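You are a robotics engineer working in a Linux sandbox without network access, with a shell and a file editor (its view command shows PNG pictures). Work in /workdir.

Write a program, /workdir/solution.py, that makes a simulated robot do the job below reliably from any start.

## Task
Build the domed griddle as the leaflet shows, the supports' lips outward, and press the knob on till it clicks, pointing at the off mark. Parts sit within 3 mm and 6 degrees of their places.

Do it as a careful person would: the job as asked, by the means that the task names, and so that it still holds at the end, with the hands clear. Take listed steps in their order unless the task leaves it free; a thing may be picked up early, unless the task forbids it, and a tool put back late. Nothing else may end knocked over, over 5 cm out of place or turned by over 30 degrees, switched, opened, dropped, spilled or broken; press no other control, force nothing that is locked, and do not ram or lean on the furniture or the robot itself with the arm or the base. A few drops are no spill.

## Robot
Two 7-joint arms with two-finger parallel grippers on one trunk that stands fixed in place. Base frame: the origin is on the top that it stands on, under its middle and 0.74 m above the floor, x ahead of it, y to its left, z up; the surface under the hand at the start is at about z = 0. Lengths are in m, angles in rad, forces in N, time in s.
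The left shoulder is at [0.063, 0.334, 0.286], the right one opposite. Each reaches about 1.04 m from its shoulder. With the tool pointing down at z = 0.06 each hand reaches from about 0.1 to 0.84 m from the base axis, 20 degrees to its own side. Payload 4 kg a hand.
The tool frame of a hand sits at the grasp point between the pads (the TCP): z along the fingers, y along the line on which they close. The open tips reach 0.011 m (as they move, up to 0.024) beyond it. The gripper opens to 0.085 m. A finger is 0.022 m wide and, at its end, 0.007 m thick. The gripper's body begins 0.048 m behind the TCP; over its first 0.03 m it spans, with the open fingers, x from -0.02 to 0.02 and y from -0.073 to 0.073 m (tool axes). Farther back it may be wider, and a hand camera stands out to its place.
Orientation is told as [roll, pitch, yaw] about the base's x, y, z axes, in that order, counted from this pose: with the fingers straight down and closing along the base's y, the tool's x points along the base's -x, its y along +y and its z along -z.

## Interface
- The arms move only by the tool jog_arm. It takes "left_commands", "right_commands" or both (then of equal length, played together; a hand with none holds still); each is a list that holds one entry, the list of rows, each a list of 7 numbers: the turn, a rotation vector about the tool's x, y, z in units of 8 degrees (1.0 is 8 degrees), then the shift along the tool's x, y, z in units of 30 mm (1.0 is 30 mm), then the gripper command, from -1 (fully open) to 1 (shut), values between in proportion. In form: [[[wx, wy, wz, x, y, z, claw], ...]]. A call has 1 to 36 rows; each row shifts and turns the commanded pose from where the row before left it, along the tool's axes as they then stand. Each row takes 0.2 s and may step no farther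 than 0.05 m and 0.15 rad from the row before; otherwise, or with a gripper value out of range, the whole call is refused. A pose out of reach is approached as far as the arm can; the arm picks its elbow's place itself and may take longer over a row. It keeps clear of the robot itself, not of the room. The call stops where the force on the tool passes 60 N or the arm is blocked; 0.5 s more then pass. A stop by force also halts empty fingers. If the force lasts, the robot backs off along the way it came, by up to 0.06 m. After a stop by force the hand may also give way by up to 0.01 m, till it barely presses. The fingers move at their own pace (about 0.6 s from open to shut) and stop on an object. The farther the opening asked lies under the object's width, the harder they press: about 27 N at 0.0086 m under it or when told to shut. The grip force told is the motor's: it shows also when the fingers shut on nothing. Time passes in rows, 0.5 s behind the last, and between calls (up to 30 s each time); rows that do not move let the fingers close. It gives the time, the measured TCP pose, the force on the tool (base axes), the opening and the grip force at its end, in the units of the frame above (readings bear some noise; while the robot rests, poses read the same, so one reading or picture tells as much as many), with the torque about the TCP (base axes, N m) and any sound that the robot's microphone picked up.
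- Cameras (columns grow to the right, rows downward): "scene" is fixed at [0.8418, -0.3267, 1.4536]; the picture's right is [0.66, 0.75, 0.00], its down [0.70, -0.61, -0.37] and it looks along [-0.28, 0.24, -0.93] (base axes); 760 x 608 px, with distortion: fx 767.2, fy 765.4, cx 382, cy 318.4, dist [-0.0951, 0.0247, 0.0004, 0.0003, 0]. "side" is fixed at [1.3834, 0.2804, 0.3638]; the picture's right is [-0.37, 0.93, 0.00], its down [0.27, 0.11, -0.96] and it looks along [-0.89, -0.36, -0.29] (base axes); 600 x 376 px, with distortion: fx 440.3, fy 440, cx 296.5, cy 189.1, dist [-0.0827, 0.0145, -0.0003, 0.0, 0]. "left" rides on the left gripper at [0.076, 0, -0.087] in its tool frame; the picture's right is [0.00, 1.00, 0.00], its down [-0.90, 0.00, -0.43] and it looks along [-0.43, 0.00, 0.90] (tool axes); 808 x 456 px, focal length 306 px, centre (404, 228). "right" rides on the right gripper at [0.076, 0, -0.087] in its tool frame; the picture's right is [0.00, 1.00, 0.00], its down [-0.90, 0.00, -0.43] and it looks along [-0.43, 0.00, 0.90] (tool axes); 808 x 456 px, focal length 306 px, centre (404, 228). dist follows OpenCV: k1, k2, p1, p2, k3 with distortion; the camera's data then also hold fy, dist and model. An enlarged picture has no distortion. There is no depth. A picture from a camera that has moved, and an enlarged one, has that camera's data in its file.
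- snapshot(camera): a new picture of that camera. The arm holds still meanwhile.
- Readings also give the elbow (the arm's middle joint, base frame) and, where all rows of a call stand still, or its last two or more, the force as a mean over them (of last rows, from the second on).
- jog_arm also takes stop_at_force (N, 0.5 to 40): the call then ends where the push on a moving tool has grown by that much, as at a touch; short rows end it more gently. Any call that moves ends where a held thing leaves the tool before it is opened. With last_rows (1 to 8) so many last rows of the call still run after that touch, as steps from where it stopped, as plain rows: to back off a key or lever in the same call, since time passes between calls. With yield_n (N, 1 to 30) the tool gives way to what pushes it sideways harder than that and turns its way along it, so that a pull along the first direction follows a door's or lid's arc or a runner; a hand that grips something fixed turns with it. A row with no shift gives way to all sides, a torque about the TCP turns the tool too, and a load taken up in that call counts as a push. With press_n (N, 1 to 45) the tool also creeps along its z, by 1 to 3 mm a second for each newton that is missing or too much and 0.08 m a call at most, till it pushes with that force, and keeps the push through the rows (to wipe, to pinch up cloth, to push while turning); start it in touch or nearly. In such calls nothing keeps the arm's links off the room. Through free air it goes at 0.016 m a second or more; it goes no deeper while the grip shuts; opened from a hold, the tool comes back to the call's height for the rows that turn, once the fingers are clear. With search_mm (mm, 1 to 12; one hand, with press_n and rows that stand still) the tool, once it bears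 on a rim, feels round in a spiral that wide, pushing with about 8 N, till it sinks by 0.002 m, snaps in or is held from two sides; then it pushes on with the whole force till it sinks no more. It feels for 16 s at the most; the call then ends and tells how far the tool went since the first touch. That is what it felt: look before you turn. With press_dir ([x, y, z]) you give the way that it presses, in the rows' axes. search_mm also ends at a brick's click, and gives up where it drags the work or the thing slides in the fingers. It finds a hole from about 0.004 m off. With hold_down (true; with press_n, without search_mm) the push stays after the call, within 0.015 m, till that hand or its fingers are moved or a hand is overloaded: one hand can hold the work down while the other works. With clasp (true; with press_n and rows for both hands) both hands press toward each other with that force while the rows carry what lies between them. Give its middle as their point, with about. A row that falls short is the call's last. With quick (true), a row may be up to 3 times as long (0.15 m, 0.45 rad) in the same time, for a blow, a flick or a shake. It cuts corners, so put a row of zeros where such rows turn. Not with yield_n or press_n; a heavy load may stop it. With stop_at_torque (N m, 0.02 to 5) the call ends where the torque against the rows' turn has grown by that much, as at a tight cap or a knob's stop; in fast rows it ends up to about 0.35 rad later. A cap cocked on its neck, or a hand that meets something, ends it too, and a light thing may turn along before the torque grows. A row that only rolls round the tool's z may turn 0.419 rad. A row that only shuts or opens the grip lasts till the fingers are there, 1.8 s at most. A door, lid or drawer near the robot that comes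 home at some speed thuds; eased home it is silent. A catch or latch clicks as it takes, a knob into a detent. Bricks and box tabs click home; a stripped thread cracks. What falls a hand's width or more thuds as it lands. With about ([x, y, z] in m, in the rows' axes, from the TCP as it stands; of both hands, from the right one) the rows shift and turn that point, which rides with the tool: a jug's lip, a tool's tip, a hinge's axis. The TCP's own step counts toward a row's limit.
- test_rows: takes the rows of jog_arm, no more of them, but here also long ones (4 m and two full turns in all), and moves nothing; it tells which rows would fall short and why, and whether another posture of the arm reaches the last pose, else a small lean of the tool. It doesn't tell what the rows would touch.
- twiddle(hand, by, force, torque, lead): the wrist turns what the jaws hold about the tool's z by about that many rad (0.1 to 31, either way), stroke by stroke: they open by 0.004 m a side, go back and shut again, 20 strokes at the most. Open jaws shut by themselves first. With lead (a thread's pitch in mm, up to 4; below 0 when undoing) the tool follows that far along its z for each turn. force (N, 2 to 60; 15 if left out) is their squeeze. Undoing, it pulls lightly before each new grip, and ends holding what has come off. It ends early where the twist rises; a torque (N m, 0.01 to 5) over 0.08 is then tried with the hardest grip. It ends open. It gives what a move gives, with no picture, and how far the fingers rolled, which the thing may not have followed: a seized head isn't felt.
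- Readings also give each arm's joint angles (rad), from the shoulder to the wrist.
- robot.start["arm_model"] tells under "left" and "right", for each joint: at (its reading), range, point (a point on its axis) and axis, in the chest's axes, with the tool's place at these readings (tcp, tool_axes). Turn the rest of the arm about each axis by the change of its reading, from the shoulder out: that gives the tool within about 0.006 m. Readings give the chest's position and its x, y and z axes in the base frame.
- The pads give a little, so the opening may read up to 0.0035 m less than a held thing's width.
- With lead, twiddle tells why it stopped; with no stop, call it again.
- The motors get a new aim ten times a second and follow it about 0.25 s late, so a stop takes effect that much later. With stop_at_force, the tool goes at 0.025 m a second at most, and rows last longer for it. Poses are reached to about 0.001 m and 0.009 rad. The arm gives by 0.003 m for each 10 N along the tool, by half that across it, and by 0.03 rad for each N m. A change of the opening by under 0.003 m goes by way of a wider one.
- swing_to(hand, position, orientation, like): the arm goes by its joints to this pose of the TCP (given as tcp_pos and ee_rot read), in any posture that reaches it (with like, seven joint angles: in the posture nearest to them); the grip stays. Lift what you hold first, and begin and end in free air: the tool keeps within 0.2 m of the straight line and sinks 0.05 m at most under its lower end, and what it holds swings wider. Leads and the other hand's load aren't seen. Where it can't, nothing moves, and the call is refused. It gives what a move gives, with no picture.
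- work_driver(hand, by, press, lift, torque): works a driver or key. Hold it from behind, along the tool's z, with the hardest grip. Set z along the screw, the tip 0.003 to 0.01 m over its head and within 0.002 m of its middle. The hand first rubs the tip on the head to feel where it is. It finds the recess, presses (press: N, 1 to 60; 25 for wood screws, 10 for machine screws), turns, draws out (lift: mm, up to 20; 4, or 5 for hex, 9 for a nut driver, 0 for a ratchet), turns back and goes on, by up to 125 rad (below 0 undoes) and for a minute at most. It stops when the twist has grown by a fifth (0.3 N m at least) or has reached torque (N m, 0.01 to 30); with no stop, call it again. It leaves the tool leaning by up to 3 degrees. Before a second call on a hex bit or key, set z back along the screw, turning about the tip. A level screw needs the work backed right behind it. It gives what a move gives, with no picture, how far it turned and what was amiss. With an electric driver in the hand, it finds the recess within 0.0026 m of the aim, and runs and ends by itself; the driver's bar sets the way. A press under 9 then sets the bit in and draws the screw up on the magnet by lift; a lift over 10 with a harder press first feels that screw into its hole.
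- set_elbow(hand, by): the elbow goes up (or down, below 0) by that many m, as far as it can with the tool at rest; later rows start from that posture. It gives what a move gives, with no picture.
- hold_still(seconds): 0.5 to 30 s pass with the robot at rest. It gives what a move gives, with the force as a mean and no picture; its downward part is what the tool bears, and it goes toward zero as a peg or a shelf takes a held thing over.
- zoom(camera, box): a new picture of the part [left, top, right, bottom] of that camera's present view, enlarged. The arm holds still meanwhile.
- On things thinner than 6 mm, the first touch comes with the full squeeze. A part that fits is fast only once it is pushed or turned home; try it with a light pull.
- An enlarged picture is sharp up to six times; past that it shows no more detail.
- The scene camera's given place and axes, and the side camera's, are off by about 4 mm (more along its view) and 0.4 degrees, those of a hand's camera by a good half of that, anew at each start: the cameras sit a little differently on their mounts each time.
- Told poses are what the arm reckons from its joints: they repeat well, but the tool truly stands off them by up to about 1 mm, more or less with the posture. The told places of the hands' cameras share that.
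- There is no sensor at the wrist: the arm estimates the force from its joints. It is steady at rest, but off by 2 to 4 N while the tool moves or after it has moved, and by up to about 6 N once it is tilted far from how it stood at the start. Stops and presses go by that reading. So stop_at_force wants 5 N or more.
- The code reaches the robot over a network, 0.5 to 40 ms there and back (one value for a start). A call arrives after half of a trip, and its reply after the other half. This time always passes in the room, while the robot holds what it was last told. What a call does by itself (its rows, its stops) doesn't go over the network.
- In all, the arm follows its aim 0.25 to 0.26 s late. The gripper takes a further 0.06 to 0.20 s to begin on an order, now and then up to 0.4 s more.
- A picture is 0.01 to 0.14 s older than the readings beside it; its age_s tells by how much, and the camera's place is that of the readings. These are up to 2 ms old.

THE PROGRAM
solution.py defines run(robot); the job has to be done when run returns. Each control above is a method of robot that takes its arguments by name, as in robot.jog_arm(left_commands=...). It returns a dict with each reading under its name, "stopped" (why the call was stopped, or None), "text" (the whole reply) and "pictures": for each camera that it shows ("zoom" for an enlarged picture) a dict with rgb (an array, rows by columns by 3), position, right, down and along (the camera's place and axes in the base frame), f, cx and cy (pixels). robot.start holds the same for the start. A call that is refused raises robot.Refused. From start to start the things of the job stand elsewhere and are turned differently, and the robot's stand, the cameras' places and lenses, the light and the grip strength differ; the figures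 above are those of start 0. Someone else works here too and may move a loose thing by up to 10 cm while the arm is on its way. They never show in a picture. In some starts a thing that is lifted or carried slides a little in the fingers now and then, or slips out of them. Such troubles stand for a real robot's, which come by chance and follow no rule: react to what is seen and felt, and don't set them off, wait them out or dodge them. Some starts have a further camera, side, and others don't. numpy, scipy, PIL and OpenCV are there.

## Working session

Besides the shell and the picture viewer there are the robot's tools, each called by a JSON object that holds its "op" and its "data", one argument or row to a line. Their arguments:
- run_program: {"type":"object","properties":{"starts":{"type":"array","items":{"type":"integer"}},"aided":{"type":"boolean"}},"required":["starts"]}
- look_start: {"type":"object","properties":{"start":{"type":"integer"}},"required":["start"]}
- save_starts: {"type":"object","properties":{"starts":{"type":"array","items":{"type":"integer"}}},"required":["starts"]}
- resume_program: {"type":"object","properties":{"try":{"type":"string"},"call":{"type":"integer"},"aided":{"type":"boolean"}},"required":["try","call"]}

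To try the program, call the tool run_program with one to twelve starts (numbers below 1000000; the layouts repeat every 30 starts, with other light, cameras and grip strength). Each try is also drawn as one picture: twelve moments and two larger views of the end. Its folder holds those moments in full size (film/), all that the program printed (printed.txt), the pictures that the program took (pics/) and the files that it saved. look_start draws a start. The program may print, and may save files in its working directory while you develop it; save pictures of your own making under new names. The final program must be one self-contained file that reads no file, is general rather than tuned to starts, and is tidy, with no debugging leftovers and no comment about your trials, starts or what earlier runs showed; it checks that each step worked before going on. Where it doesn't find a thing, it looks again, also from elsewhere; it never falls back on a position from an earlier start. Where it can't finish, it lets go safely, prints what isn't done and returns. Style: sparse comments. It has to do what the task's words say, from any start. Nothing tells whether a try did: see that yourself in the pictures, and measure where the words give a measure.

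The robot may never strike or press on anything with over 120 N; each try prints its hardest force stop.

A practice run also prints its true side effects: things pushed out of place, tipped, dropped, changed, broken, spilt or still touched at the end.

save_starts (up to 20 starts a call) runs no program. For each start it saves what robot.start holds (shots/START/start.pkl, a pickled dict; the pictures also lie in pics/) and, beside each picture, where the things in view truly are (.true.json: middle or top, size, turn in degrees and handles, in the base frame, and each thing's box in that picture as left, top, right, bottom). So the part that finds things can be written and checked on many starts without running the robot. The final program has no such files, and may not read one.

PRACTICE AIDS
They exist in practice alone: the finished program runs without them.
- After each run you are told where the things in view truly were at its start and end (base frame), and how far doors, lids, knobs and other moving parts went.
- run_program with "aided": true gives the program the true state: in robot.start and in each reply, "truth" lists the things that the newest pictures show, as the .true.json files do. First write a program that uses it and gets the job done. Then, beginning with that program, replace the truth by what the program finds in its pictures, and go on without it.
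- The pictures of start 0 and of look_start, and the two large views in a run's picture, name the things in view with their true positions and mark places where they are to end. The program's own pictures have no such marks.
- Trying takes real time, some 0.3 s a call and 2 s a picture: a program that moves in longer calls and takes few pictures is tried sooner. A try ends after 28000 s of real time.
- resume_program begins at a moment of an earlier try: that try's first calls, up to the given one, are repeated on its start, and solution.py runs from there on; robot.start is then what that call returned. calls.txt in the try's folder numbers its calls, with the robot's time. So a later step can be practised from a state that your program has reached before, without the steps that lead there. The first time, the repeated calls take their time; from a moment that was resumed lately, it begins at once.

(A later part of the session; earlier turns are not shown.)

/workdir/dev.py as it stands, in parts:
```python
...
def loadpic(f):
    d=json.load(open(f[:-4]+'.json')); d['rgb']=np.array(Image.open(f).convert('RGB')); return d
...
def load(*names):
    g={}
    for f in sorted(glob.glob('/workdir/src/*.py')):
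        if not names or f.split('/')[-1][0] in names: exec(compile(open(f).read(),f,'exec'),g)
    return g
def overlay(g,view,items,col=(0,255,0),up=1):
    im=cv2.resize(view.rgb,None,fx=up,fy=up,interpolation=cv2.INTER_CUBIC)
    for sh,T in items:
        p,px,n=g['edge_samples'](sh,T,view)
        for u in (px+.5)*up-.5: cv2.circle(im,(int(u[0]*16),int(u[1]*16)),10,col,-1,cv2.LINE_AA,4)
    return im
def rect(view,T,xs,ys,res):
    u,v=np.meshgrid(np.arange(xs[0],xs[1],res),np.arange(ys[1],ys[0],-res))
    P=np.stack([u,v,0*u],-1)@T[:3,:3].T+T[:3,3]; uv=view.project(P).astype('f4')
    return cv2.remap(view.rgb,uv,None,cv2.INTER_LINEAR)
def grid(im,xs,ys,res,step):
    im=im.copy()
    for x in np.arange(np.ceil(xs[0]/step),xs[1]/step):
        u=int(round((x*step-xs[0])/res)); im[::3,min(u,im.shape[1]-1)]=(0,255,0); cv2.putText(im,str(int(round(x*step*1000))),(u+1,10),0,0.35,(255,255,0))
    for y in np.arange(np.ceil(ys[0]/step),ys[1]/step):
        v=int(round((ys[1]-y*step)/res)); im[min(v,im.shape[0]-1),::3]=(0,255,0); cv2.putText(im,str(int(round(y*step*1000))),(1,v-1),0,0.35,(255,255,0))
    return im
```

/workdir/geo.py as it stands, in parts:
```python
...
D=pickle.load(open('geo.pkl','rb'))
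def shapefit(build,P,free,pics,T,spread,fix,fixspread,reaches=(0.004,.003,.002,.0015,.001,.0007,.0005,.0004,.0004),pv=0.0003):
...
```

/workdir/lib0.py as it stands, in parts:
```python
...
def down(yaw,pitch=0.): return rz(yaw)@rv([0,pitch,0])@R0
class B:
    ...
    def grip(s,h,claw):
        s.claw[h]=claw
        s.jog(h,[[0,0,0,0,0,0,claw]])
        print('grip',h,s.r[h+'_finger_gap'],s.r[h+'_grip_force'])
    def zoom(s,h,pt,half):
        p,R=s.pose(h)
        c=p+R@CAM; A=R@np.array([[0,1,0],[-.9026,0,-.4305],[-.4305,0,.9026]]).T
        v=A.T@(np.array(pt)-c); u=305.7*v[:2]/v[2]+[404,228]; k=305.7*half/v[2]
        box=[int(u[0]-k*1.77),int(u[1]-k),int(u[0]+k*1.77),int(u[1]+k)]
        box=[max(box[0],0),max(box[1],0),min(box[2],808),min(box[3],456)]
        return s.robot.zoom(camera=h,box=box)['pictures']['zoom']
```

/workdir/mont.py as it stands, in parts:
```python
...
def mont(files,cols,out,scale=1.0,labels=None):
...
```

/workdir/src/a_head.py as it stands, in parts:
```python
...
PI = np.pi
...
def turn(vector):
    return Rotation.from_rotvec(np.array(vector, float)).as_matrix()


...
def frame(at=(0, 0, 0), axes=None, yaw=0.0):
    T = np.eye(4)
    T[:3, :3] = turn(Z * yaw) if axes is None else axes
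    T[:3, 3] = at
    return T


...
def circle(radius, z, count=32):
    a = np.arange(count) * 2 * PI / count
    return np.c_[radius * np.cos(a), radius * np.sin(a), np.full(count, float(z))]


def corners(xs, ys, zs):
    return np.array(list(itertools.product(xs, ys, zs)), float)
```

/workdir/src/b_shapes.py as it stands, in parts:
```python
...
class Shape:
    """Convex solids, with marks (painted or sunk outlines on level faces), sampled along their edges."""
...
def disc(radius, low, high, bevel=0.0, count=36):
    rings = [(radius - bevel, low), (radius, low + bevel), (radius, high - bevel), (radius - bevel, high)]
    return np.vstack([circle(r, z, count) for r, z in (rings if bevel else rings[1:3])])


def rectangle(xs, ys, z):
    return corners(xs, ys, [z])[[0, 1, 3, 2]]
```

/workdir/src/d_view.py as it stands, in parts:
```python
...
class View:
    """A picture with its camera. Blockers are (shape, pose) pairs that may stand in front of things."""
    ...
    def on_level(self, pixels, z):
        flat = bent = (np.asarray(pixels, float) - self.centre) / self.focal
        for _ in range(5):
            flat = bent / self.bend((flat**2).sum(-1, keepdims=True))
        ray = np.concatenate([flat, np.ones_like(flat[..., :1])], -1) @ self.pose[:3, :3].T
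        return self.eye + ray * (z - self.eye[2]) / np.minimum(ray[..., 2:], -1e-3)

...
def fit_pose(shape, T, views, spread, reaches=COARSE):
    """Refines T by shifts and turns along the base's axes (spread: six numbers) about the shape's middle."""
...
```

View /workdir/v/a.png

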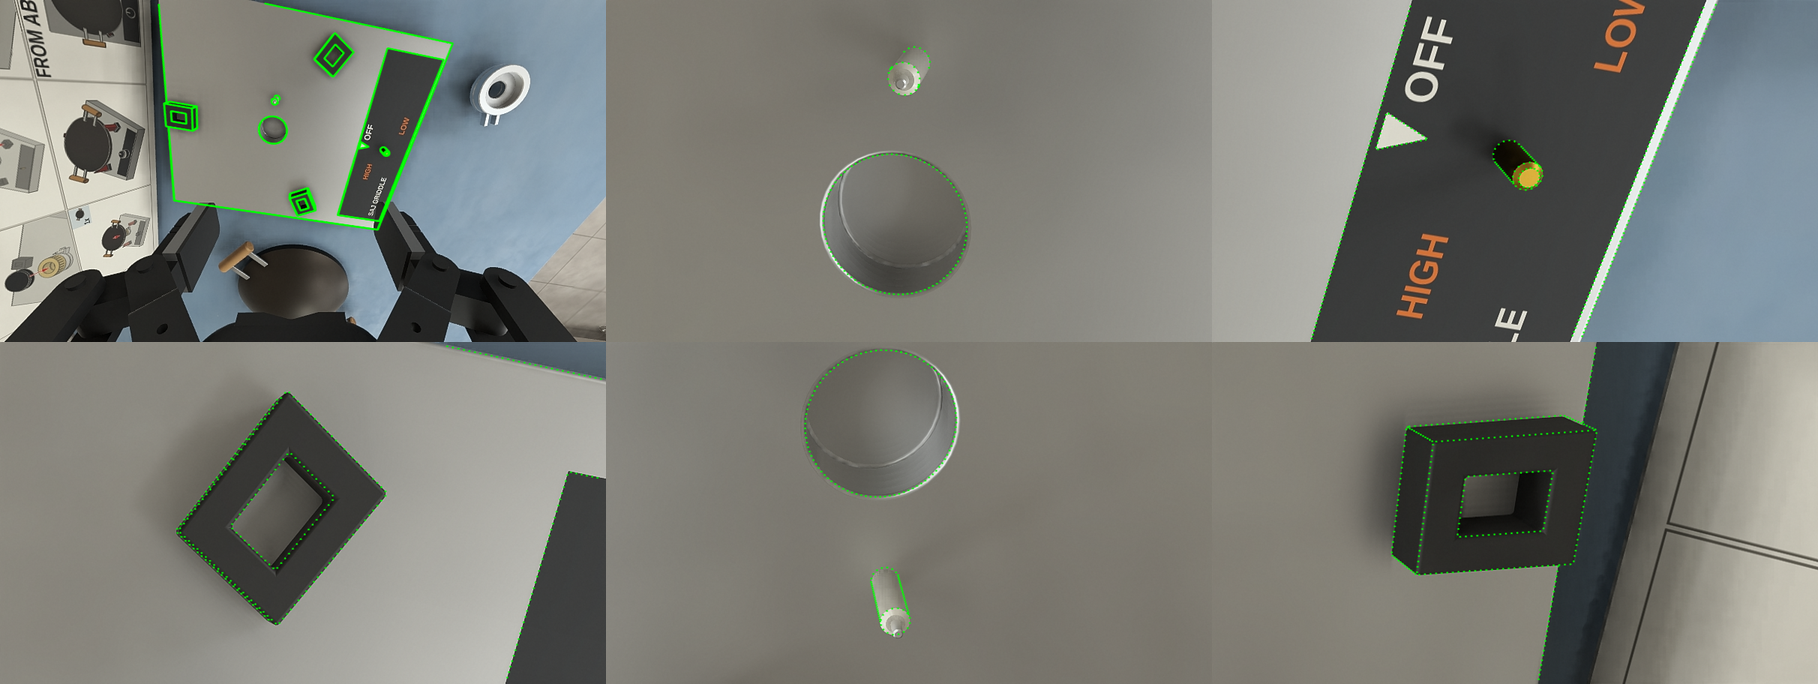

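```bash
cd /workdir; cat > geo2.py <<'E'
from geo import *
fix=np.load('fix.npy'); out=[]
def body(R,r,z1,z2,H,bev,bore,fx,f0,f1,fz0,fz1):
    S=[disc(r,0,z1+0.001,0.001),disc(R,z1,z2,bev),disc(R,z2,H,bev)]+[corners([0.022,fx],[s*f0,s*f1],[fz0,fz1]) for s in(1,-1)]
    return Shape(S,[(circle(bore,H,36),Z)])
def ring(R,r,z1,H,bev,bore): return Shape([disc(r,0,z1+0.001,0.001),disc(R,z1,H,bev)],[(circle(bore,H,36),Z)])
def cap(R,r,z1,H,bev): return Shape([disc(r,0,z1+0.001,0.001),disc(R,z1,H,bev)])
def knob(R,z1,H,bev,b0,p0,p1,pw,pz): return Shape([disc(R,0,z1,b0),disc(R,z1,H,bev)],[(rectangle([-pw,pw],[p0,p1],pz),Z)])
def sup(tx,ty,z1,z2,H,l0,l1,a,b): return Shape([corners([-tx,tx],[-ty,ty],[0,z1]),corners([-a,a],[-b,b],[z1,z2]),np.vstack([corners([l0,a],[-b,b],[z2]),corners([l1,a],[-b,b],[H])])])
def dome(R,zr,H,hx,hz,hr,hl,sy,sw,s0,sz,st):
    Rs=(R*R+(H-zr)**2)/2/(H-zr); rr=np.linspace(R,0.01,6)
    S=[np.vstack([circle(R,0,48)]+[circle(r,H-Rs+np.sqrt(Rs*Rs-r*r),48) for r in rr])]
    for s in(1,-1):
        S.append(disc(hr,-hl,hl,0.002,20)[:,[0,2,1]]+[s*hx,0,hz])
        S+=[corners([s*s0,s*hx],[k*sy-sw,k*sy+sw],[sz-st,sz+st]) for k in(1,-1)]
    return Shape(S,spacing=0.002)
def rack(L,W,H,p,hx,hw): return Shape([corners([-L,L],[-W,W],[0,H])],[(rectangle([k*p-hx,k*p+hx],[-hw,hw],H),Z) for k in(-1,0,1)],0.002)
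flat=[.002,.002,1e-4,1e-5,1e-5,.02]
def go(tag,build,P,T,fixed=(),spread=flat,**k):
    pics=[p for t,p in D if t==tag]
    sh,V,Ts,_=shapefit(build,P,[k for k in P if k not in fixed],pics,T,spread,fix,[1e-6]*6,**k)
    out.extend(overlay(g,v,[(sh,T)]) for v,T in list(zip(V,Ts))[-2:])
r=np.radians
go('body',body,dict(R=26,r=15,z1=14,z2=22,H=32,bev=1,bore=19,fx=40,f0=4.2,f1=7.2,fz0=14,fz1=24),frame([.414,.129,0]-0.007*np.array([np.cos(r(19)),np.sin(r(19)),0]),yaw=r(19)))
go('ring',ring,dict(R=28,r=17,z1=8,H=22,bev=1,bore=16),frame([.224,-.322,0]))
go('cap',cap,dict(R=28,r=14,z1=8,H=17,bev=2),frame([.201,.029,0]),('H','r'))
go('knob',knob,dict(R=16.5,z1=15,H=20.5,bev=2,b0=1,p0=1,p1=15,pw=1.4,pz=21),frame([.285,-.079,0],yaw=r(-63)))
P=dict(tx=7,ty=5,z1=10,z2=40,H=52,l0=4.5,l1=8.5,a=11,b=7)
go('stand',sup,P,frame([.158,-.147,0],yaw=r(-177)))
R=turn(Z*r(-137))@turn(X*PI/2)
best=[]
for a in (-137,43,-47,133):
  for sx in (1,-1):
    R=turn(Z*r(a))@turn(X*PI/2*sx); T=frame(np.array([.269,-.119,.007])-R@[0,0,.026],R)
    best.append((fit_pose(sup(**{k:v/1e3 for k,v in P.items()}),T,[View(p,fix=fix) for t,p in D if t=='lying'],flat),a,sx))
(T,s),a,sx=max(best,key=lambda b:b[0][1]); print([round(b[0][1],2) for b in best],a,sx)
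go('lying',sup,P,T,spread=[.001]*3+[.01]*3)
go('dome',dome,dict(R=100,zr=8,H=55,hx=130,hz=30,hr=9,hl=32,sy=21,sw=4,s0=85,sz=30,st=1.5),frame([.791,-.035,0],yaw=r(54)),('H',),reaches=(.008,.006,.005,.004,.003,.002,.0015,.001,.001))
v=View(D[33][1],fix=fix); a,b=v.on_level(np.array([[(604-444)/.55,362/.55],[(762-444)/.55,330/.55]])-[0,500/.55]+[0,500/.55]-[0,250/.55],0.016); print(a,b,np.linalg.norm(a-b))
go('rack',rack,dict(L=80,W=15,H=16,p=60,hx=8,hw=6),frame((a+b)/2*[1,1,0],yaw=np.arctan2(*(b-a)[1::-1])),reaches=(.008,.006,.005,.004,.003,.002,.0015,.001,.001))
mont(out,4,'v/a.png',0.6)
E
python3 geo2.py
```

```text
{'R': 25.86, 'r': 17.23, 'z1': 14.23, 'z2': 20.22, 'H': 30.17, 'bev': 0.82, 'bore': 19.15, 'fx': 39.53, 'f0': 4.24, 'f1': 7.58, 'fz0': 14.25, 'fz1': 22.0}
pose [407.01 126.83  -0.05] 19.72714922907519 fix [0. 0. 0.] [-0.  0.  0.] views [-0.44 -0.14 -0.16  0.1   0.2  -0.37  0.33 -0.06  0.05]
{'R': 27.58, 'r': 17.75, 'z1': 8.39, 'H': 21.02, 'bev': 0.12, 'bore': 15.24}
pose [ 223.71 -320.09   -0.01] 0.2258227964901632 fix [0. 0. 0.] [-0.  0.  0.] views [ 0.2   0.01 -0.43 -0.2   0.03  0.35]
{'R': 27.57, 'z1': 7.14, 'bev': 1.77}
pose [201.92  26.43  -0.  ] -0.10626576898799753 fix [-0.  0. -0.] [-0. -0. -0.] views [ 0.02 -0.06 -0.03]
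{'R': 16.38, 'z1': 13.61, 'H': 20.05, 'bev': 2.01, 'b0': -0.08, 'p0': 0.9, 'p1': 14.46, 'pw': 1.68, 'pz': 20.44}
pose [285.14 -79.95  -0.11] -62.601037193446274 fix [-0.  0.  0.] [-0. -0.  0.] views [ 0.01 -0.56 -0.36 -0.01  0.54 -0.64]
{'tx': 6.52, 'ty': 5.29, 'z1': 9.87, 'z2': 39.14, 'H': 50.1, 'l0': 4.73, 'l1': 8.53, 'a': 10.85, 'b': 6.58}
pose [ 157.88 -147.53   -0.05] -177.106752147956 fix [0. 0. 0.] [-0.  0. -0.] views [ 0.17 -0.3  -0.28 -0.17  0.29 -0.13]
[0.28, 0.23, 0.26, 0.29, 0.12, 0.1, 0.12, 0.1] 43 -1
{'tx': 6.73, 'ty': 4.56, 'z1': 10.89, 'z2': 40.82, 'H': 51.75, 'l0': 4.6, 'l1': 8.71, 'a': 10.9, 'b': 6.59}
pose [ 286.55 -137.61    3.65] 43.33542043742784 fix [0. 0. 0.] [-0.  0. -0.] views [-0.09  0.2  -0.1   0.31 -0.04 -0.14 -0.16 -0.23 -0.06]
{'R': 99.2, 'zr': 9.47, 'hx': 129.01, 'hz': 27.66, 'hr': 6.98, 'hl': 31.27, 'sy': 21.37, 'sw': 0.01, 's0': 83.89, 'sz': 28.29, 'st': -0.01}
pose [790.55 -35.02  -0.09] 54.73695373606243 fix [-0.  0. -0.] [-0.  0.  0.] views [ 0.16  0.55  0.   -0.17 -0.55 -0.82]
[ 0.16 -0.18  0.02] [ 0.28 -0.18  0.02] 0.11850859473466033
{'L': 79.19, 'W': 15.78, 'H': 14.36, 'p': 59.59, 'hx': 7.35, 'hw': 5.42}
pose [ 220.11 -184.68   -0.04] 0.21750411638645936 fix [ 0.  0. -0.] [-0. -0. -0.] views [-0.3   0.37 -0.09  0.3  -0.41 -0.23]
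```

View /workdir/v/a.png

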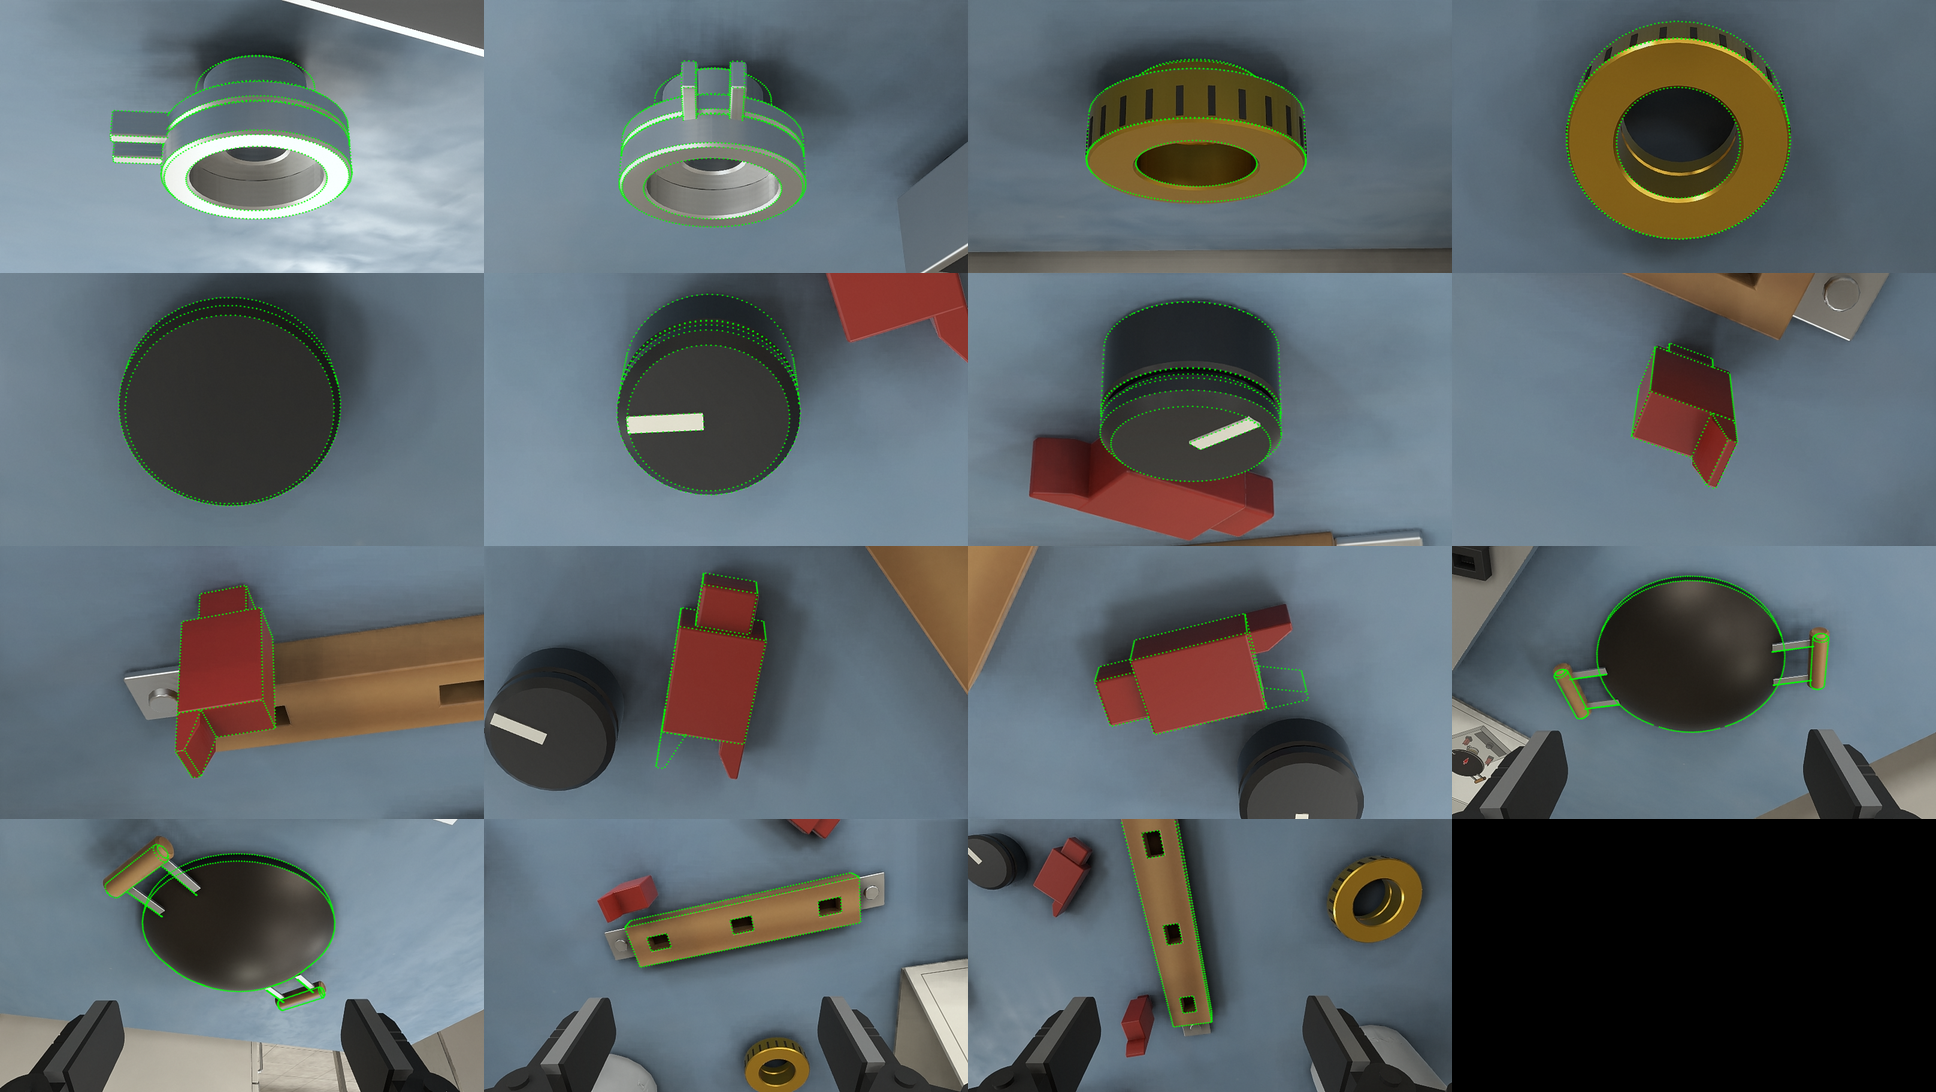

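```bash
cd /workdir; python3 - <<'E'
s=open('geo2.py').read()
s=s[:s.index("flat=[")]+'''
flat=[.002,.002,.002,1e-5,1e-5,.02]
def go(tag,build,P,T,fixed=(),spread=flat,**k):
    pics=[p for t,p in D if t==tag]
    sh,V,Ts,_=shapefit(build,P,[k for k in P if k not in fixed],pics,T,spread,fix,[1e-6]*6,pv=0.0005,**k)
    out.extend(overlay(g,v,[(sh,T)]) for v,T in list(zip(V,Ts))[-2:])
r=np.radians
F=(.0015,.001,.001,.0007,.0005,.0004,.0004)
go('body',body,dict(R=26,r=15,z1=16,z2=22,H=32,bev=.8,bore=19,fx=40,f0=4.2,f1=7.5,fz0=16,fz1=24),frame([.407,.1268,-.0018],yaw=r(19.7)),('H','r'),reaches=F)
go('ring',ring,dict(R=28,r=18,z1=9,H=22,bev=.7,bore=15.7),frame([.2237,-.320,-.001]),('H','R'),reaches=F)
go('knob',knob,dict(R=16.5,z1=14.5,H=20.5,bev=2,b0=1,p0=1,p1=14.5,pw=1.5,pz=21),frame([.285,-.08,-.0005],yaw=r(-63)),('pz',),reaches=F)
P=dict(tx=7,ty=5,z1=10,z2=40,H=52,l0=4.5,l1=8.5,a=11,b=7)
go('stand',sup,P,frame([.158,-.1475,-.001],yaw=r(-177)),('H',),reaches=F)
R=turn(Z*r(-137))@turn(X*PI/2); T=frame(np.array([.269,-.119,.006])-R@[0,0,.026],R)
go('lying',sup,P,T,spread=[.001]*3+[.01]*3)
go('dome',dome,dict(R=100,zr=10,H=55,hx=130,hz=29,hr=9,hl=33,sy=18,sw=3.5,s0=82,sz=29,st=1.5),frame([.791,-.035,-.001],yaw=r(54.5)),('H','hx','R'),reaches=(.003,.002,.002,.0015,.001,.001))
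mont(out[-4:]+out[:2],3,'v/a.png',0.7)
'''
open('geo2.py','w').write(s)
E
python3 geo2.py | grep -v '^pose.*XX' | cut -c1-200
```

```text
{'R': 25.89, 'z1': 16.05, 'z2': 22.05, 'bev': 0.82, 'bore': 19.17, 'fx': 39.57, 'f0': 4.24, 'f1': 7.58, 'fz0': 16.07, 'fz1': 23.83}
pose [406.96 126.88  -2.15] 19.728884701614007 fix [0. 0. 0.] [-0.  0.  0.] views [-0.32 -0.18 -0.05  0.07  0.33 -0.22  0.25 -0.15  0.25]
{'r': 17.03, 'z1': 9.74, 'bev': 0.02, 'bore': 15.48}
pose [ 223.64 -322.07   -2.98] 0.4157706546152031 fix [ 0.  0. -0.] [0. 0. 0.] views [ 0.21 -0.73  0.41 -0.21  0.6  -0.54]
{'R': 16.45, 'z1': 14.21, 'H': 20.57, 'bev': 2.01, 'b0': 0.35, 'p0': 0.93, 'p1': 14.53, 'pw': 1.68}
pose [284.96 -80.18  -1.78] -62.569890357979254 fix [ 0. -0. -0.] [ 0. -0.  0.] views [ 0.03  0.08 -0.12 -0.03 -0.09  0.04]
{'tx': 6.79, 'ty': 4.5, 'z1': 10.86, 'z2': 40.22, 'l0': 4.9, 'l1': 8.55, 'a': 10.84, 'b': 6.65}
pose [ 157.84 -147.8    -1.88] -177.07157876830803 fix [ 0.  0. -0.] [ 0.  0. -0.] views [ 0.25 -0.09 -0.38 -0.26  0.07  0.33]
{'tx': 6.65, 'ty': 4.68, 'z1': 10.83, 'z2': 40.68, 'H': 51.62, 'l0': 3.77, 'l1': 8.71, 'a': 10.92, 'b': 6.56}
pose [ 286.53 -137.68    4.01] -136.7073628711499 fix [0. 0. 0.] [-0.  0. -0.] views [-0.16  0.38 -0.36  0.39 -0.14  0.05 -0.28 -0.16 -0.18]
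{'zr': 9.73, 'hz': 29.39, 'hr': 8.9, 'hl': 33.32, 'sy': 17.36, 'sw': 4.19, 's0': 82.8, 'sz': 28.55, 'st': 0.01}
pose [792.17 -35.41  -2.64] 54.7519857912539 fix [ 0. -0. -0.] [0. 0. 0.] views [-0.19 -0.34  0.1   0.26  0.31 -0.2 ]
```

View /workdir/v/a.png

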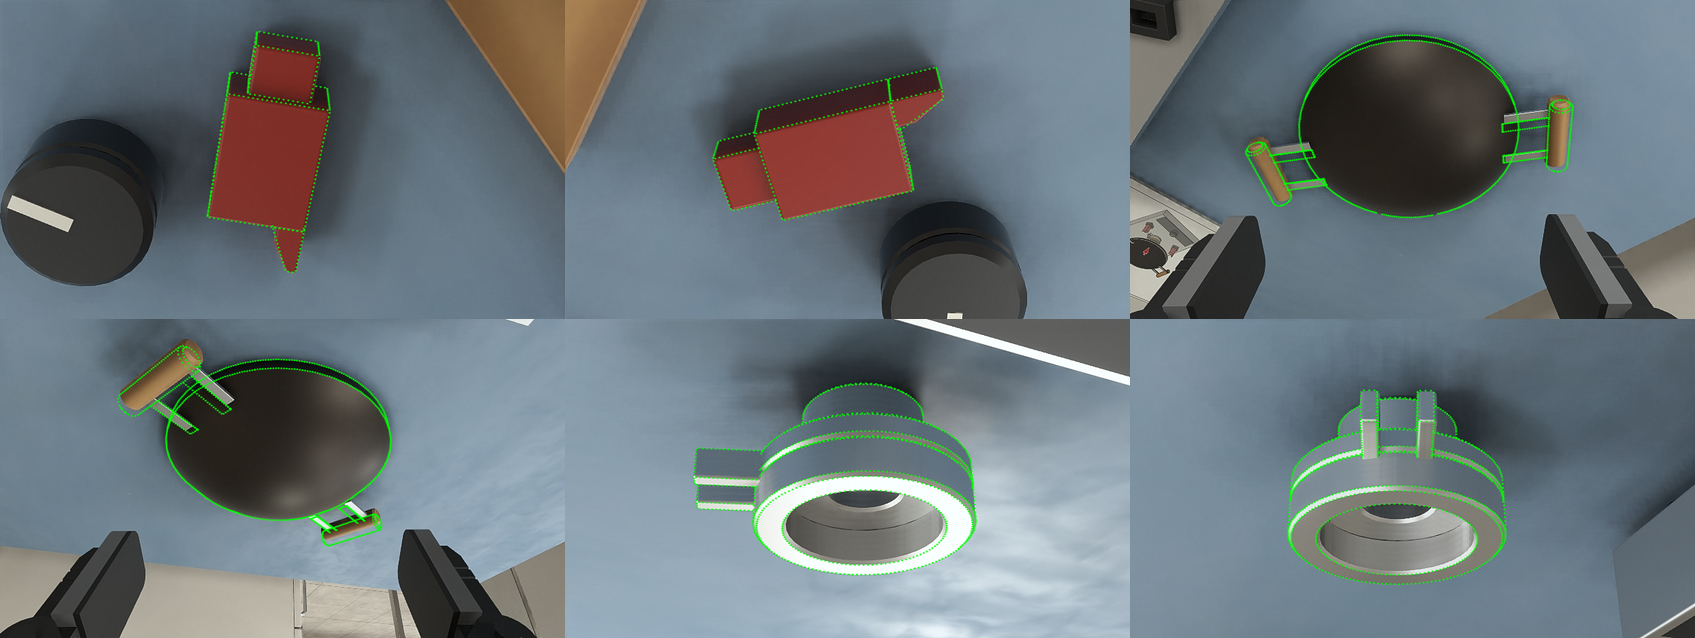

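```bash
cd /workdir; cat > t.py <<'E'
from geo import *
fix=np.load('fix.npy'); ims=[]
for p in [D[20][1],loadpic('runs/005_start0/pics/018_zoom.png')]:
    v=View(p,fix=fix); xs,ys=(-.15,-.06),(-.05,.05)
    ims.append(grid(rect(v,frame([.791,-.035,.027],yaw=np.radians(54.5)),xs,ys,.00022),xs,ys,.00022,.01))
v=View(loadpic('runs/006_start0/pics/027_zoom.png'))
d=v.eye-[.793,-.037,0]; a=np.arctan2(d[1],d[0])+PI/2; xs,ys=(-.15,.15),(-.04,.08)
ims.append(grid(rect(v,frame([.793,-.037,0],turn(Z*a)@turn(X*PI/2)),xs,ys,.0005),xs,ys,.0005,.02))
mont(ims,3,'v/a.png')
E
python3 t.py
```

```text
(no output)
```

View /workdir/v/a.png

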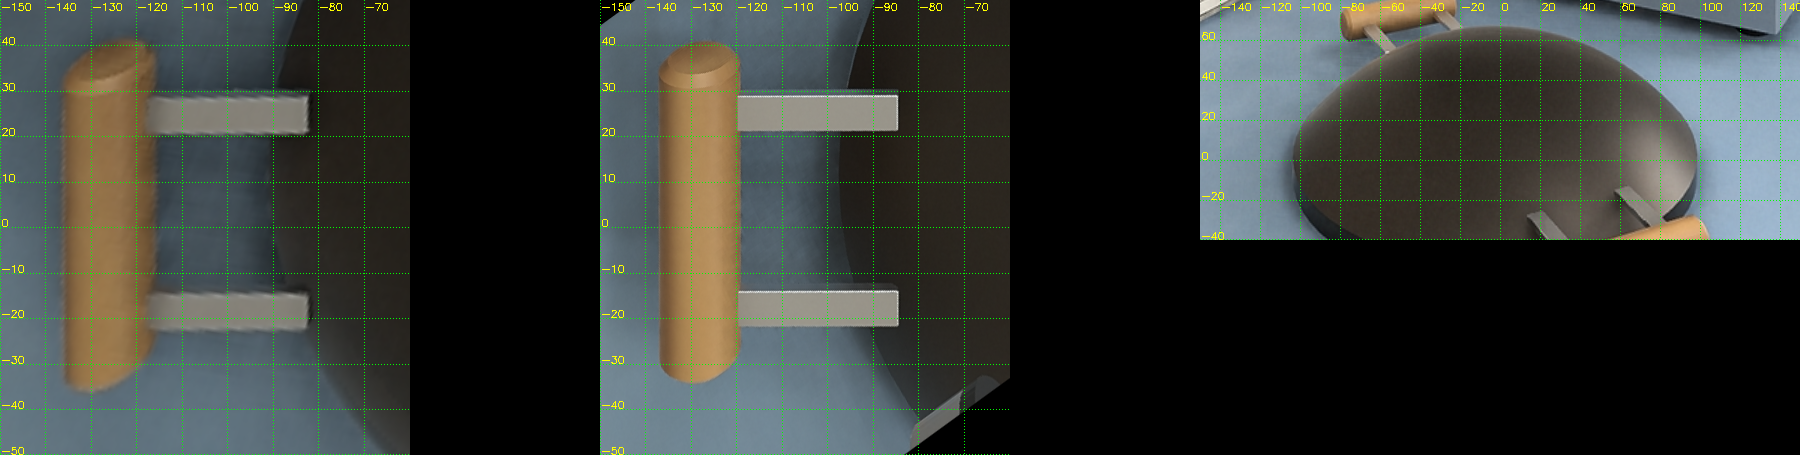

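```bash
cd /workdir; python3 - <<'E'
s=open('geo2.py').read()
s=s[:s.index("go('body'")]+'''
D+= [('dome',loadpic('runs/005_start0/pics/01%d_zoom.png'%k)) for k in (7,8)]
go('dome',dome,dict(R=100,zr=8,H=55,hx=130,hz=24,hr=9,hl=34,sy=22,sw=4,s0=85,sz=24,st=1.5),frame([.791,-.035,-.002],yaw=r(54.3)),('H','hx','R'),reaches=(.003,.003,.002,.002,.0015,.001,.001))
mont(out,2,'v/a.png',0.7)
'''
open('geo3.py','w').write(s)
E
python3 geo3.py
```

```text
{'zr': 9.89, 'hz': 22.68, 'hr': 8.92, 'hl': 34.04, 'sy': 22.05, 'sw': 4.18, 's0': 85.09, 'sz': 23.63, 'st': 0.01}
pose [791.98 -35.21  -3.01] 54.70122854910714 fix [ 0. -0. -0.] [0. 0. 0.] views [ 0.05 -0.57  0.18  0.66  0.27 -0.1  -0.65  0.28 -0.14]
```

View /workdir/v/a.png

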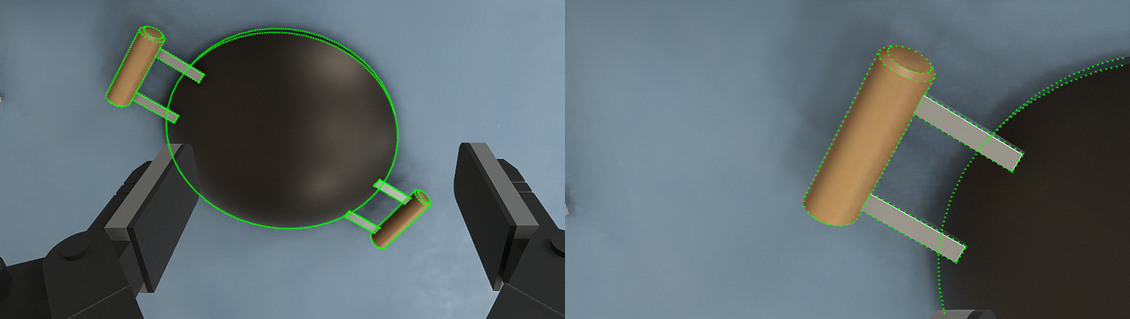

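```bash
cd /workdir; cat > e1.py <<'E'
def run(robot):
    b=B(robot); h='right'
    a=np.radians(54.5); c=np.array([0.791,-0.035,0]); hd=c-0.13*np.array([np.cos(a),np.sin(a),0])
    b.go('left',[0.35,0.25,0.3],down(0))
    b.r=robot.swing_to(hand=h,position=list(hd+[0,0,0.15]),orientation=[0,0,a+np.pi/2],like=[0.3,1.1,0,0.6,0,1.4,1.3])
    b.go(h,hd+[0,0,0.07],down(a+np.pi/2),claw=0.35)
    b.go(h,hd+[0,0,0.029],step=0.01)
    b.r=robot.hold_still(seconds=1); print(b.r['right_ft_force'],b.r['right_ft_torque'])
    b.grip(h,1)
    robot.snapshot(camera='right')
    for z in (0.04,0.06,0.12):
        b.go(h,hd+[0,0,z],step=0.005)
        b.r=robot.hold_still(seconds=1); print(b.r['right_ft_force'],b.r['right_ft_torque'])
        r=robot.zoom(camera='side',box=[150,180,350,330]); print([t for t in r['truth'] if 'dome'==t['name'][-4:]])
    b.r=robot.hold_still(seconds=10); print(b.r['right_ft_force'],b.r['right_ft_torque'])
    r=robot.zoom(camera='side',box=[150,180,350,330]); print([t for t in r['truth'] if 'dome'==t['name'][-4:]])
E
cat lib0.py e1.py > solution.py
```

```text
(no output)
```

{"op": "run_program", "data": {
  "starts": [0],
  "aided": true
}}

```text
start 0: the program ran to its end; ended at 48 s after 20 calls; force stops 0; side effects: none; picture: runs/009_start0/film.png
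truly, at the start (base frame, m): griddle base middle [0.495, -0.087, 0.034], turned -179.0 degrees; burner body middle [0.414, 0.129, 0.016], turned 19.0 degrees; flame ring middle [0.224, -0.322, 0.011], turned -129.0 degrees; burner cap middle [0.201, 0.029, 0.009], turned -97.0 degrees; dome support middle [0.269, -0.119, 0.007], turned -137.0 degrees; dome support middle [0.158, -0.147, 0.026], turned -177.0 degrees; dome support middle [0.048, -0.101, 0.026], turned 45.0 degrees; griddle dome middle [0.791, -0.035, 0.028], turned 54.0 degrees; control knob middle [0.285, -0.079, 0.011], turned -63.0 degrees; leaflet middle [0.542, -0.357, 0.133], turned 177.0 degrees
truly, at the end (base frame, m): griddle base middle [0.495, -0.087, 0.034], turned -179.0 degrees; burner body middle [0.414, 0.129, 0.016], turned 19.0 degrees; flame ring middle [0.224, -0.322, 0.011], turned -129.0 degrees; burner cap middle [0.201, 0.029, 0.009], turned -97.0 degrees; dome support middle [0.269, -0.119, 0.007], turned -137.0 degrees; dome support middle [0.158, -0.147, 0.026], turned -177.0 degrees; dome support middle [0.048, -0.101, 0.026], turned 45.0 degrees; griddle dome middle [0.841, -0.028, 0.028], turned 54.0 degrees; control knob middle [0.285, -0.079, 0.011], turned -63.0 degrees; leaflet middle [0.542, -0.357, 0.133], turned 177.0 degrees
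go left [0.35 0.25 0.3 ] err mm [ 0.7 -0.4 -0.7] rot [0. 0. 0.] F [-0.1, 0.8, -0.6] gap 0.085 q [0.271, 0.007, 0.007, 1.881, 0.0, 1.253, 2.878] t 2.7
STOP stopped in row 7 (right hand): the arm was blocked (upper arm on something outside); the commanded pose is now the measured one
go right [ 0.7155 -0.1408  0.07  ] err mm [-254.9 -160.5  257.2] rot [ 0.24   0.04  -1.423] F [-0.2, -0.1, 0.2] gap 0.0273 q [-0.864, 0.265, -0.991, 1.641, 0.045, 1.218, -2.157] t 6.8
STOP stopped in row 4 (right hand): the arm was blocked (upper arm on something outside); the commanded pose is now the measured one
go right [ 0.7155 -0.1408  0.029 ] err mm [-244.1 -151.7  289.9] rot [-0.02  -0.016  0.002] F [-0.9, -0.8, 2.4] gap 0.0273 q [-0.796, 0.281, -0.969, 1.646, 0.086, 1.178, -2.206] t 8.0
[-0.2, -0.5, 0.3] [-0.01, 0.14, 0.2]
grip right 0.0 19.9
STOP stopped in row 7 (right hand): the arm was blocked (upper arm on something outside); the commanded pose is now the measured one
go right [ 0.7155 -0.1408  0.04  ] err mm [-229.4 -142.6  270.7] rot [-0.017 -0.019  0.004] F [-0.5, -1.2, -0.2] gap 0.0 q [-0.688, 0.293, -0.892, 1.642, 0.11, 1.136, -2.244] t 13.0
[-0.7, -1.2, -0.1] [0.05, -0.01, 0.16]
[{'name': 'griddle dome', 'centre': [0.791, -0.035, 0.028], 'size': [0.278, 0.2, 0.055], 'yaw': 54.0, 'tilt': 0, 'foot_top_z': [0.0, 0.055]}]
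go right [ 0.7155 -0.1408  0.06  ] err mm [-1.   4.6 -2.1] rot [0.001 0.002 0.   ] F [-0.5, 0.3, 0.3] gap 0.0 q [0.003, 1.066, -0.553, 1.08, 0.466, 0.92, -2.55] t 30.9
[-0.5, 0.7, 0.4] [-0.37, 0.03, -0.14]
[{'name': 'griddle dome', 'centre': [0.841, -0.028, 0.028], 'size': [0.278, 0.2, 0.055], 'yaw': 54.0, 'tilt': 0, 'foot_top_z': [0.0, 0.055]}]
go right [ 0.7155 -0.1408  0.12  ] err mm [-0.4  0.3  0.8] rot [ 0.    -0.    -0.002] F [0.2, -1.1, 0.3] gap 0.0 q [-0.01, 0.993, -0.59, 1.025, 0.443, 1.047, -2.529] t 35.5
[-1.0, -1.3, 1.0] [0.22, -0.17, 0.05]
[{'name': 'griddle dome', 'centre': [0.841, -0.028, 0.028], 'size': [0.278, 0.2, 0.055], 'yaw': 54.0, 'tilt': 0, 'foot_top_z': [0.0, 0.055]}]
[-2.0, -1.1, 0.5] [0.18, -0.4, 0.11]
[{'name': 'griddle dome', 'centre': [0.841, -0.028, 0.028], 'size': [0.278, 0.2, 0.055], 'yaw': 54.0, 'tilt': 0, 'foot_top_z': [0.0, 0.055]}]
```

```bash
cd /workdir; grep -n swing runs/006_start0/calls.txt; cat > e1.py <<'E'
def run(robot):
    b=B(robot); h='right'; b.claw[h]=0
    a=np.radians(54.5); c=np.array([0.791,-0.035,0]); hd=c-0.13*np.array([np.cos(a),np.sin(a),0])
    b.go(h,hd+[0,0,0.07],down(a-np.pi/2),claw=0.35)
    b.go(h,hd+[0,0,0.029],step=0.01)
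    b.r=robot.hold_still(seconds=1); print(b.r['right_ft_force'],b.r['right_ft_torque'])
    b.grip(h,1)
    robot.snapshot(camera='right')
    for z in (0.04,0.06,0.12):
        b.go(h,hd+[0,0,z],step=0.005)
        b.r=robot.hold_still(seconds=1); print(b.r['right_ft_force'],b.r['right_ft_torque'])
        r=robot.zoom(camera='side',box=[150,180,350,330]); print([t for t in r['truth'] if 'dome'==t['name'][-4:]])
    b.r=robot.hold_still(seconds=10); print(b.r['right_ft_force'],b.r['right_ft_torque'])
    r=robot.zoom(camera='side',box=[150,180,350,330]); print([t for t in r['truth'] if 'dome'==t['name'][-4:]])
E
cat lib0.py e1.py > solution.py
```

```text
17:17 30.1 s swing_to
```

{"op": "resume_program", "data": {
  "try": "runs/006_start0",
  "call": 17,
  "aided": true
}}

```text
start 0: the program ran to its end; ended at 56 s after 16 calls; force stops 0; side effects: sj dome is still touched; picture: runs/010_start0/film.png
truly, at the start (base frame, m): griddle base middle [0.495, -0.087, 0.034], turned -179.0 degrees; burner body middle [0.414, 0.129, 0.016], turned 19.0 degrees; flame ring middle [0.224, -0.322, 0.011], turned -129.0 degrees; burner cap middle [0.201, 0.029, 0.009], turned -97.0 degrees; dome support middle [0.269, -0.119, 0.007], turned -137.0 degrees; dome support middle [0.158, -0.147, 0.026], turned -177.0 degrees; dome support middle [0.048, -0.101, 0.026], turned 45.0 degrees; griddle dome middle [0.791, -0.035, 0.028], turned 54.0 degrees; control knob middle [0.285, -0.079, 0.011], turned -63.0 degrees; leaflet middle [0.542, -0.357, 0.133], turned 177.0 degrees
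truly, at the end (base frame, m): griddle base middle [0.495, -0.087, 0.034], turned -179.0 degrees; burner body middle [0.414, 0.129, 0.016], turned 19.0 degrees; flame ring middle [0.224, -0.322, 0.011], turned -129.0 degrees; burner cap middle [0.201, 0.029, 0.009], turned -97.0 degrees; dome support middle [0.269, -0.119, 0.007], turned -137.0 degrees; dome support middle [0.158, -0.147, 0.026], turned -177.0 degrees; dome support middle [0.048, -0.101, 0.026], turned 45.0 degrees; griddle dome middle [0.786, -0.042, 0.064], turned 54.0 degrees; control knob middle [0.285, -0.079, 0.011], turned -63.0 degrees; leaflet middle [0.542, -0.357, 0.133], turned 177.0 degrees
go right [ 0.7155 -0.1408  0.07  ] err mm [0.5 0.2 0.9] rot [ 0.002 -0.001 -0.002] F [-1.6, 0.0, 0.7] gap 0.0277 q [0.513, 1.196, 0.813, 0.742, 2.386, -1.407, -0.614] t 31.0
go right [ 0.7155 -0.1408  0.029 ] err mm [-0.6  0.1 -0.8] rot [0. 0. 0.] F [-1.3, 0.4, 0.7] gap 0.0277 q [0.522, 1.244, 0.803, 0.782, 2.363, -1.332, -0.593] t 32.5
[-1.0, 0.1, 0.4] [-0.17, -0.05, -0.08]
grip right 0.0175 26.5
go right [ 0.7155 -0.1408  0.04  ] err mm [ 0.1 -0.4 -1.3] rot [-0.005  0.003  0.002] F [-2.3, -0.8, -1.8] gap 0.0175 q [0.518, 1.236, 0.81, 0.766, 2.368, -1.356, -0.6] t 36.1
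[-3.2, 0.8, -2.0] [-0.24, -0.36, 0.13]
[{'name': 'griddle dome', 'centre': [0.791, -0.035, 0.032], 'size': [0.278, 0.2, 0.055], 'yaw': 55.0, 'tilt': 2, 'foot_top_z': [-0.002, 0.065]}]
go right [ 0.7155 -0.1408  0.06  ] err mm [0.1 0.2 1.3] rot [ 0.002 -0.001  0.   ] F [-0.9, 0.4, -2.7] gap 0.0172 q [0.518, 1.206, 0.817, 0.756, 2.375, -1.391, -0.604] t 39.1
[-1.8, -0.2, -2.4] [-0.14, -0.36, 0.21]
[{'name': 'griddle dome', 'centre': [0.791, -0.035, 0.041], 'size': [0.278, 0.2, 0.055], 'yaw': 54.0, 'tilt': 8, 'foot_top_z': [-0.006, 0.088]}]
go right [ 0.7155 -0.1408  0.12  ] err mm [-0.4 -0.3 -0.9] rot [-0.001 -0.002 -0.   ] F [-2.6, -1.5, -2.2] gap 0.0175 q [0.504, 1.148, 0.838, 0.681, 2.395, -1.503, -0.637] t 43.6
[-1.9, -0.6, -2.8] [-0.07, -0.11, 0.2]
[{'name': 'griddle dome', 'centre': [0.786, -0.042, 0.064], 'size': [0.278, 0.2, 0.055], 'yaw': 54.0, 'tilt': 23, 'foot_top_z': [-0.015, 0.144]}]
[-0.9, -0.7, -1.0] [0.07, -0.08, 0.1]
[{'name': 'griddle dome', 'centre': [0.786, -0.042, 0.064], 'size': [0.278, 0.2, 0.055], 'yaw': 54.0, 'tilt': 23, 'foot_top_z': [-0.015, 0.144]}]
```

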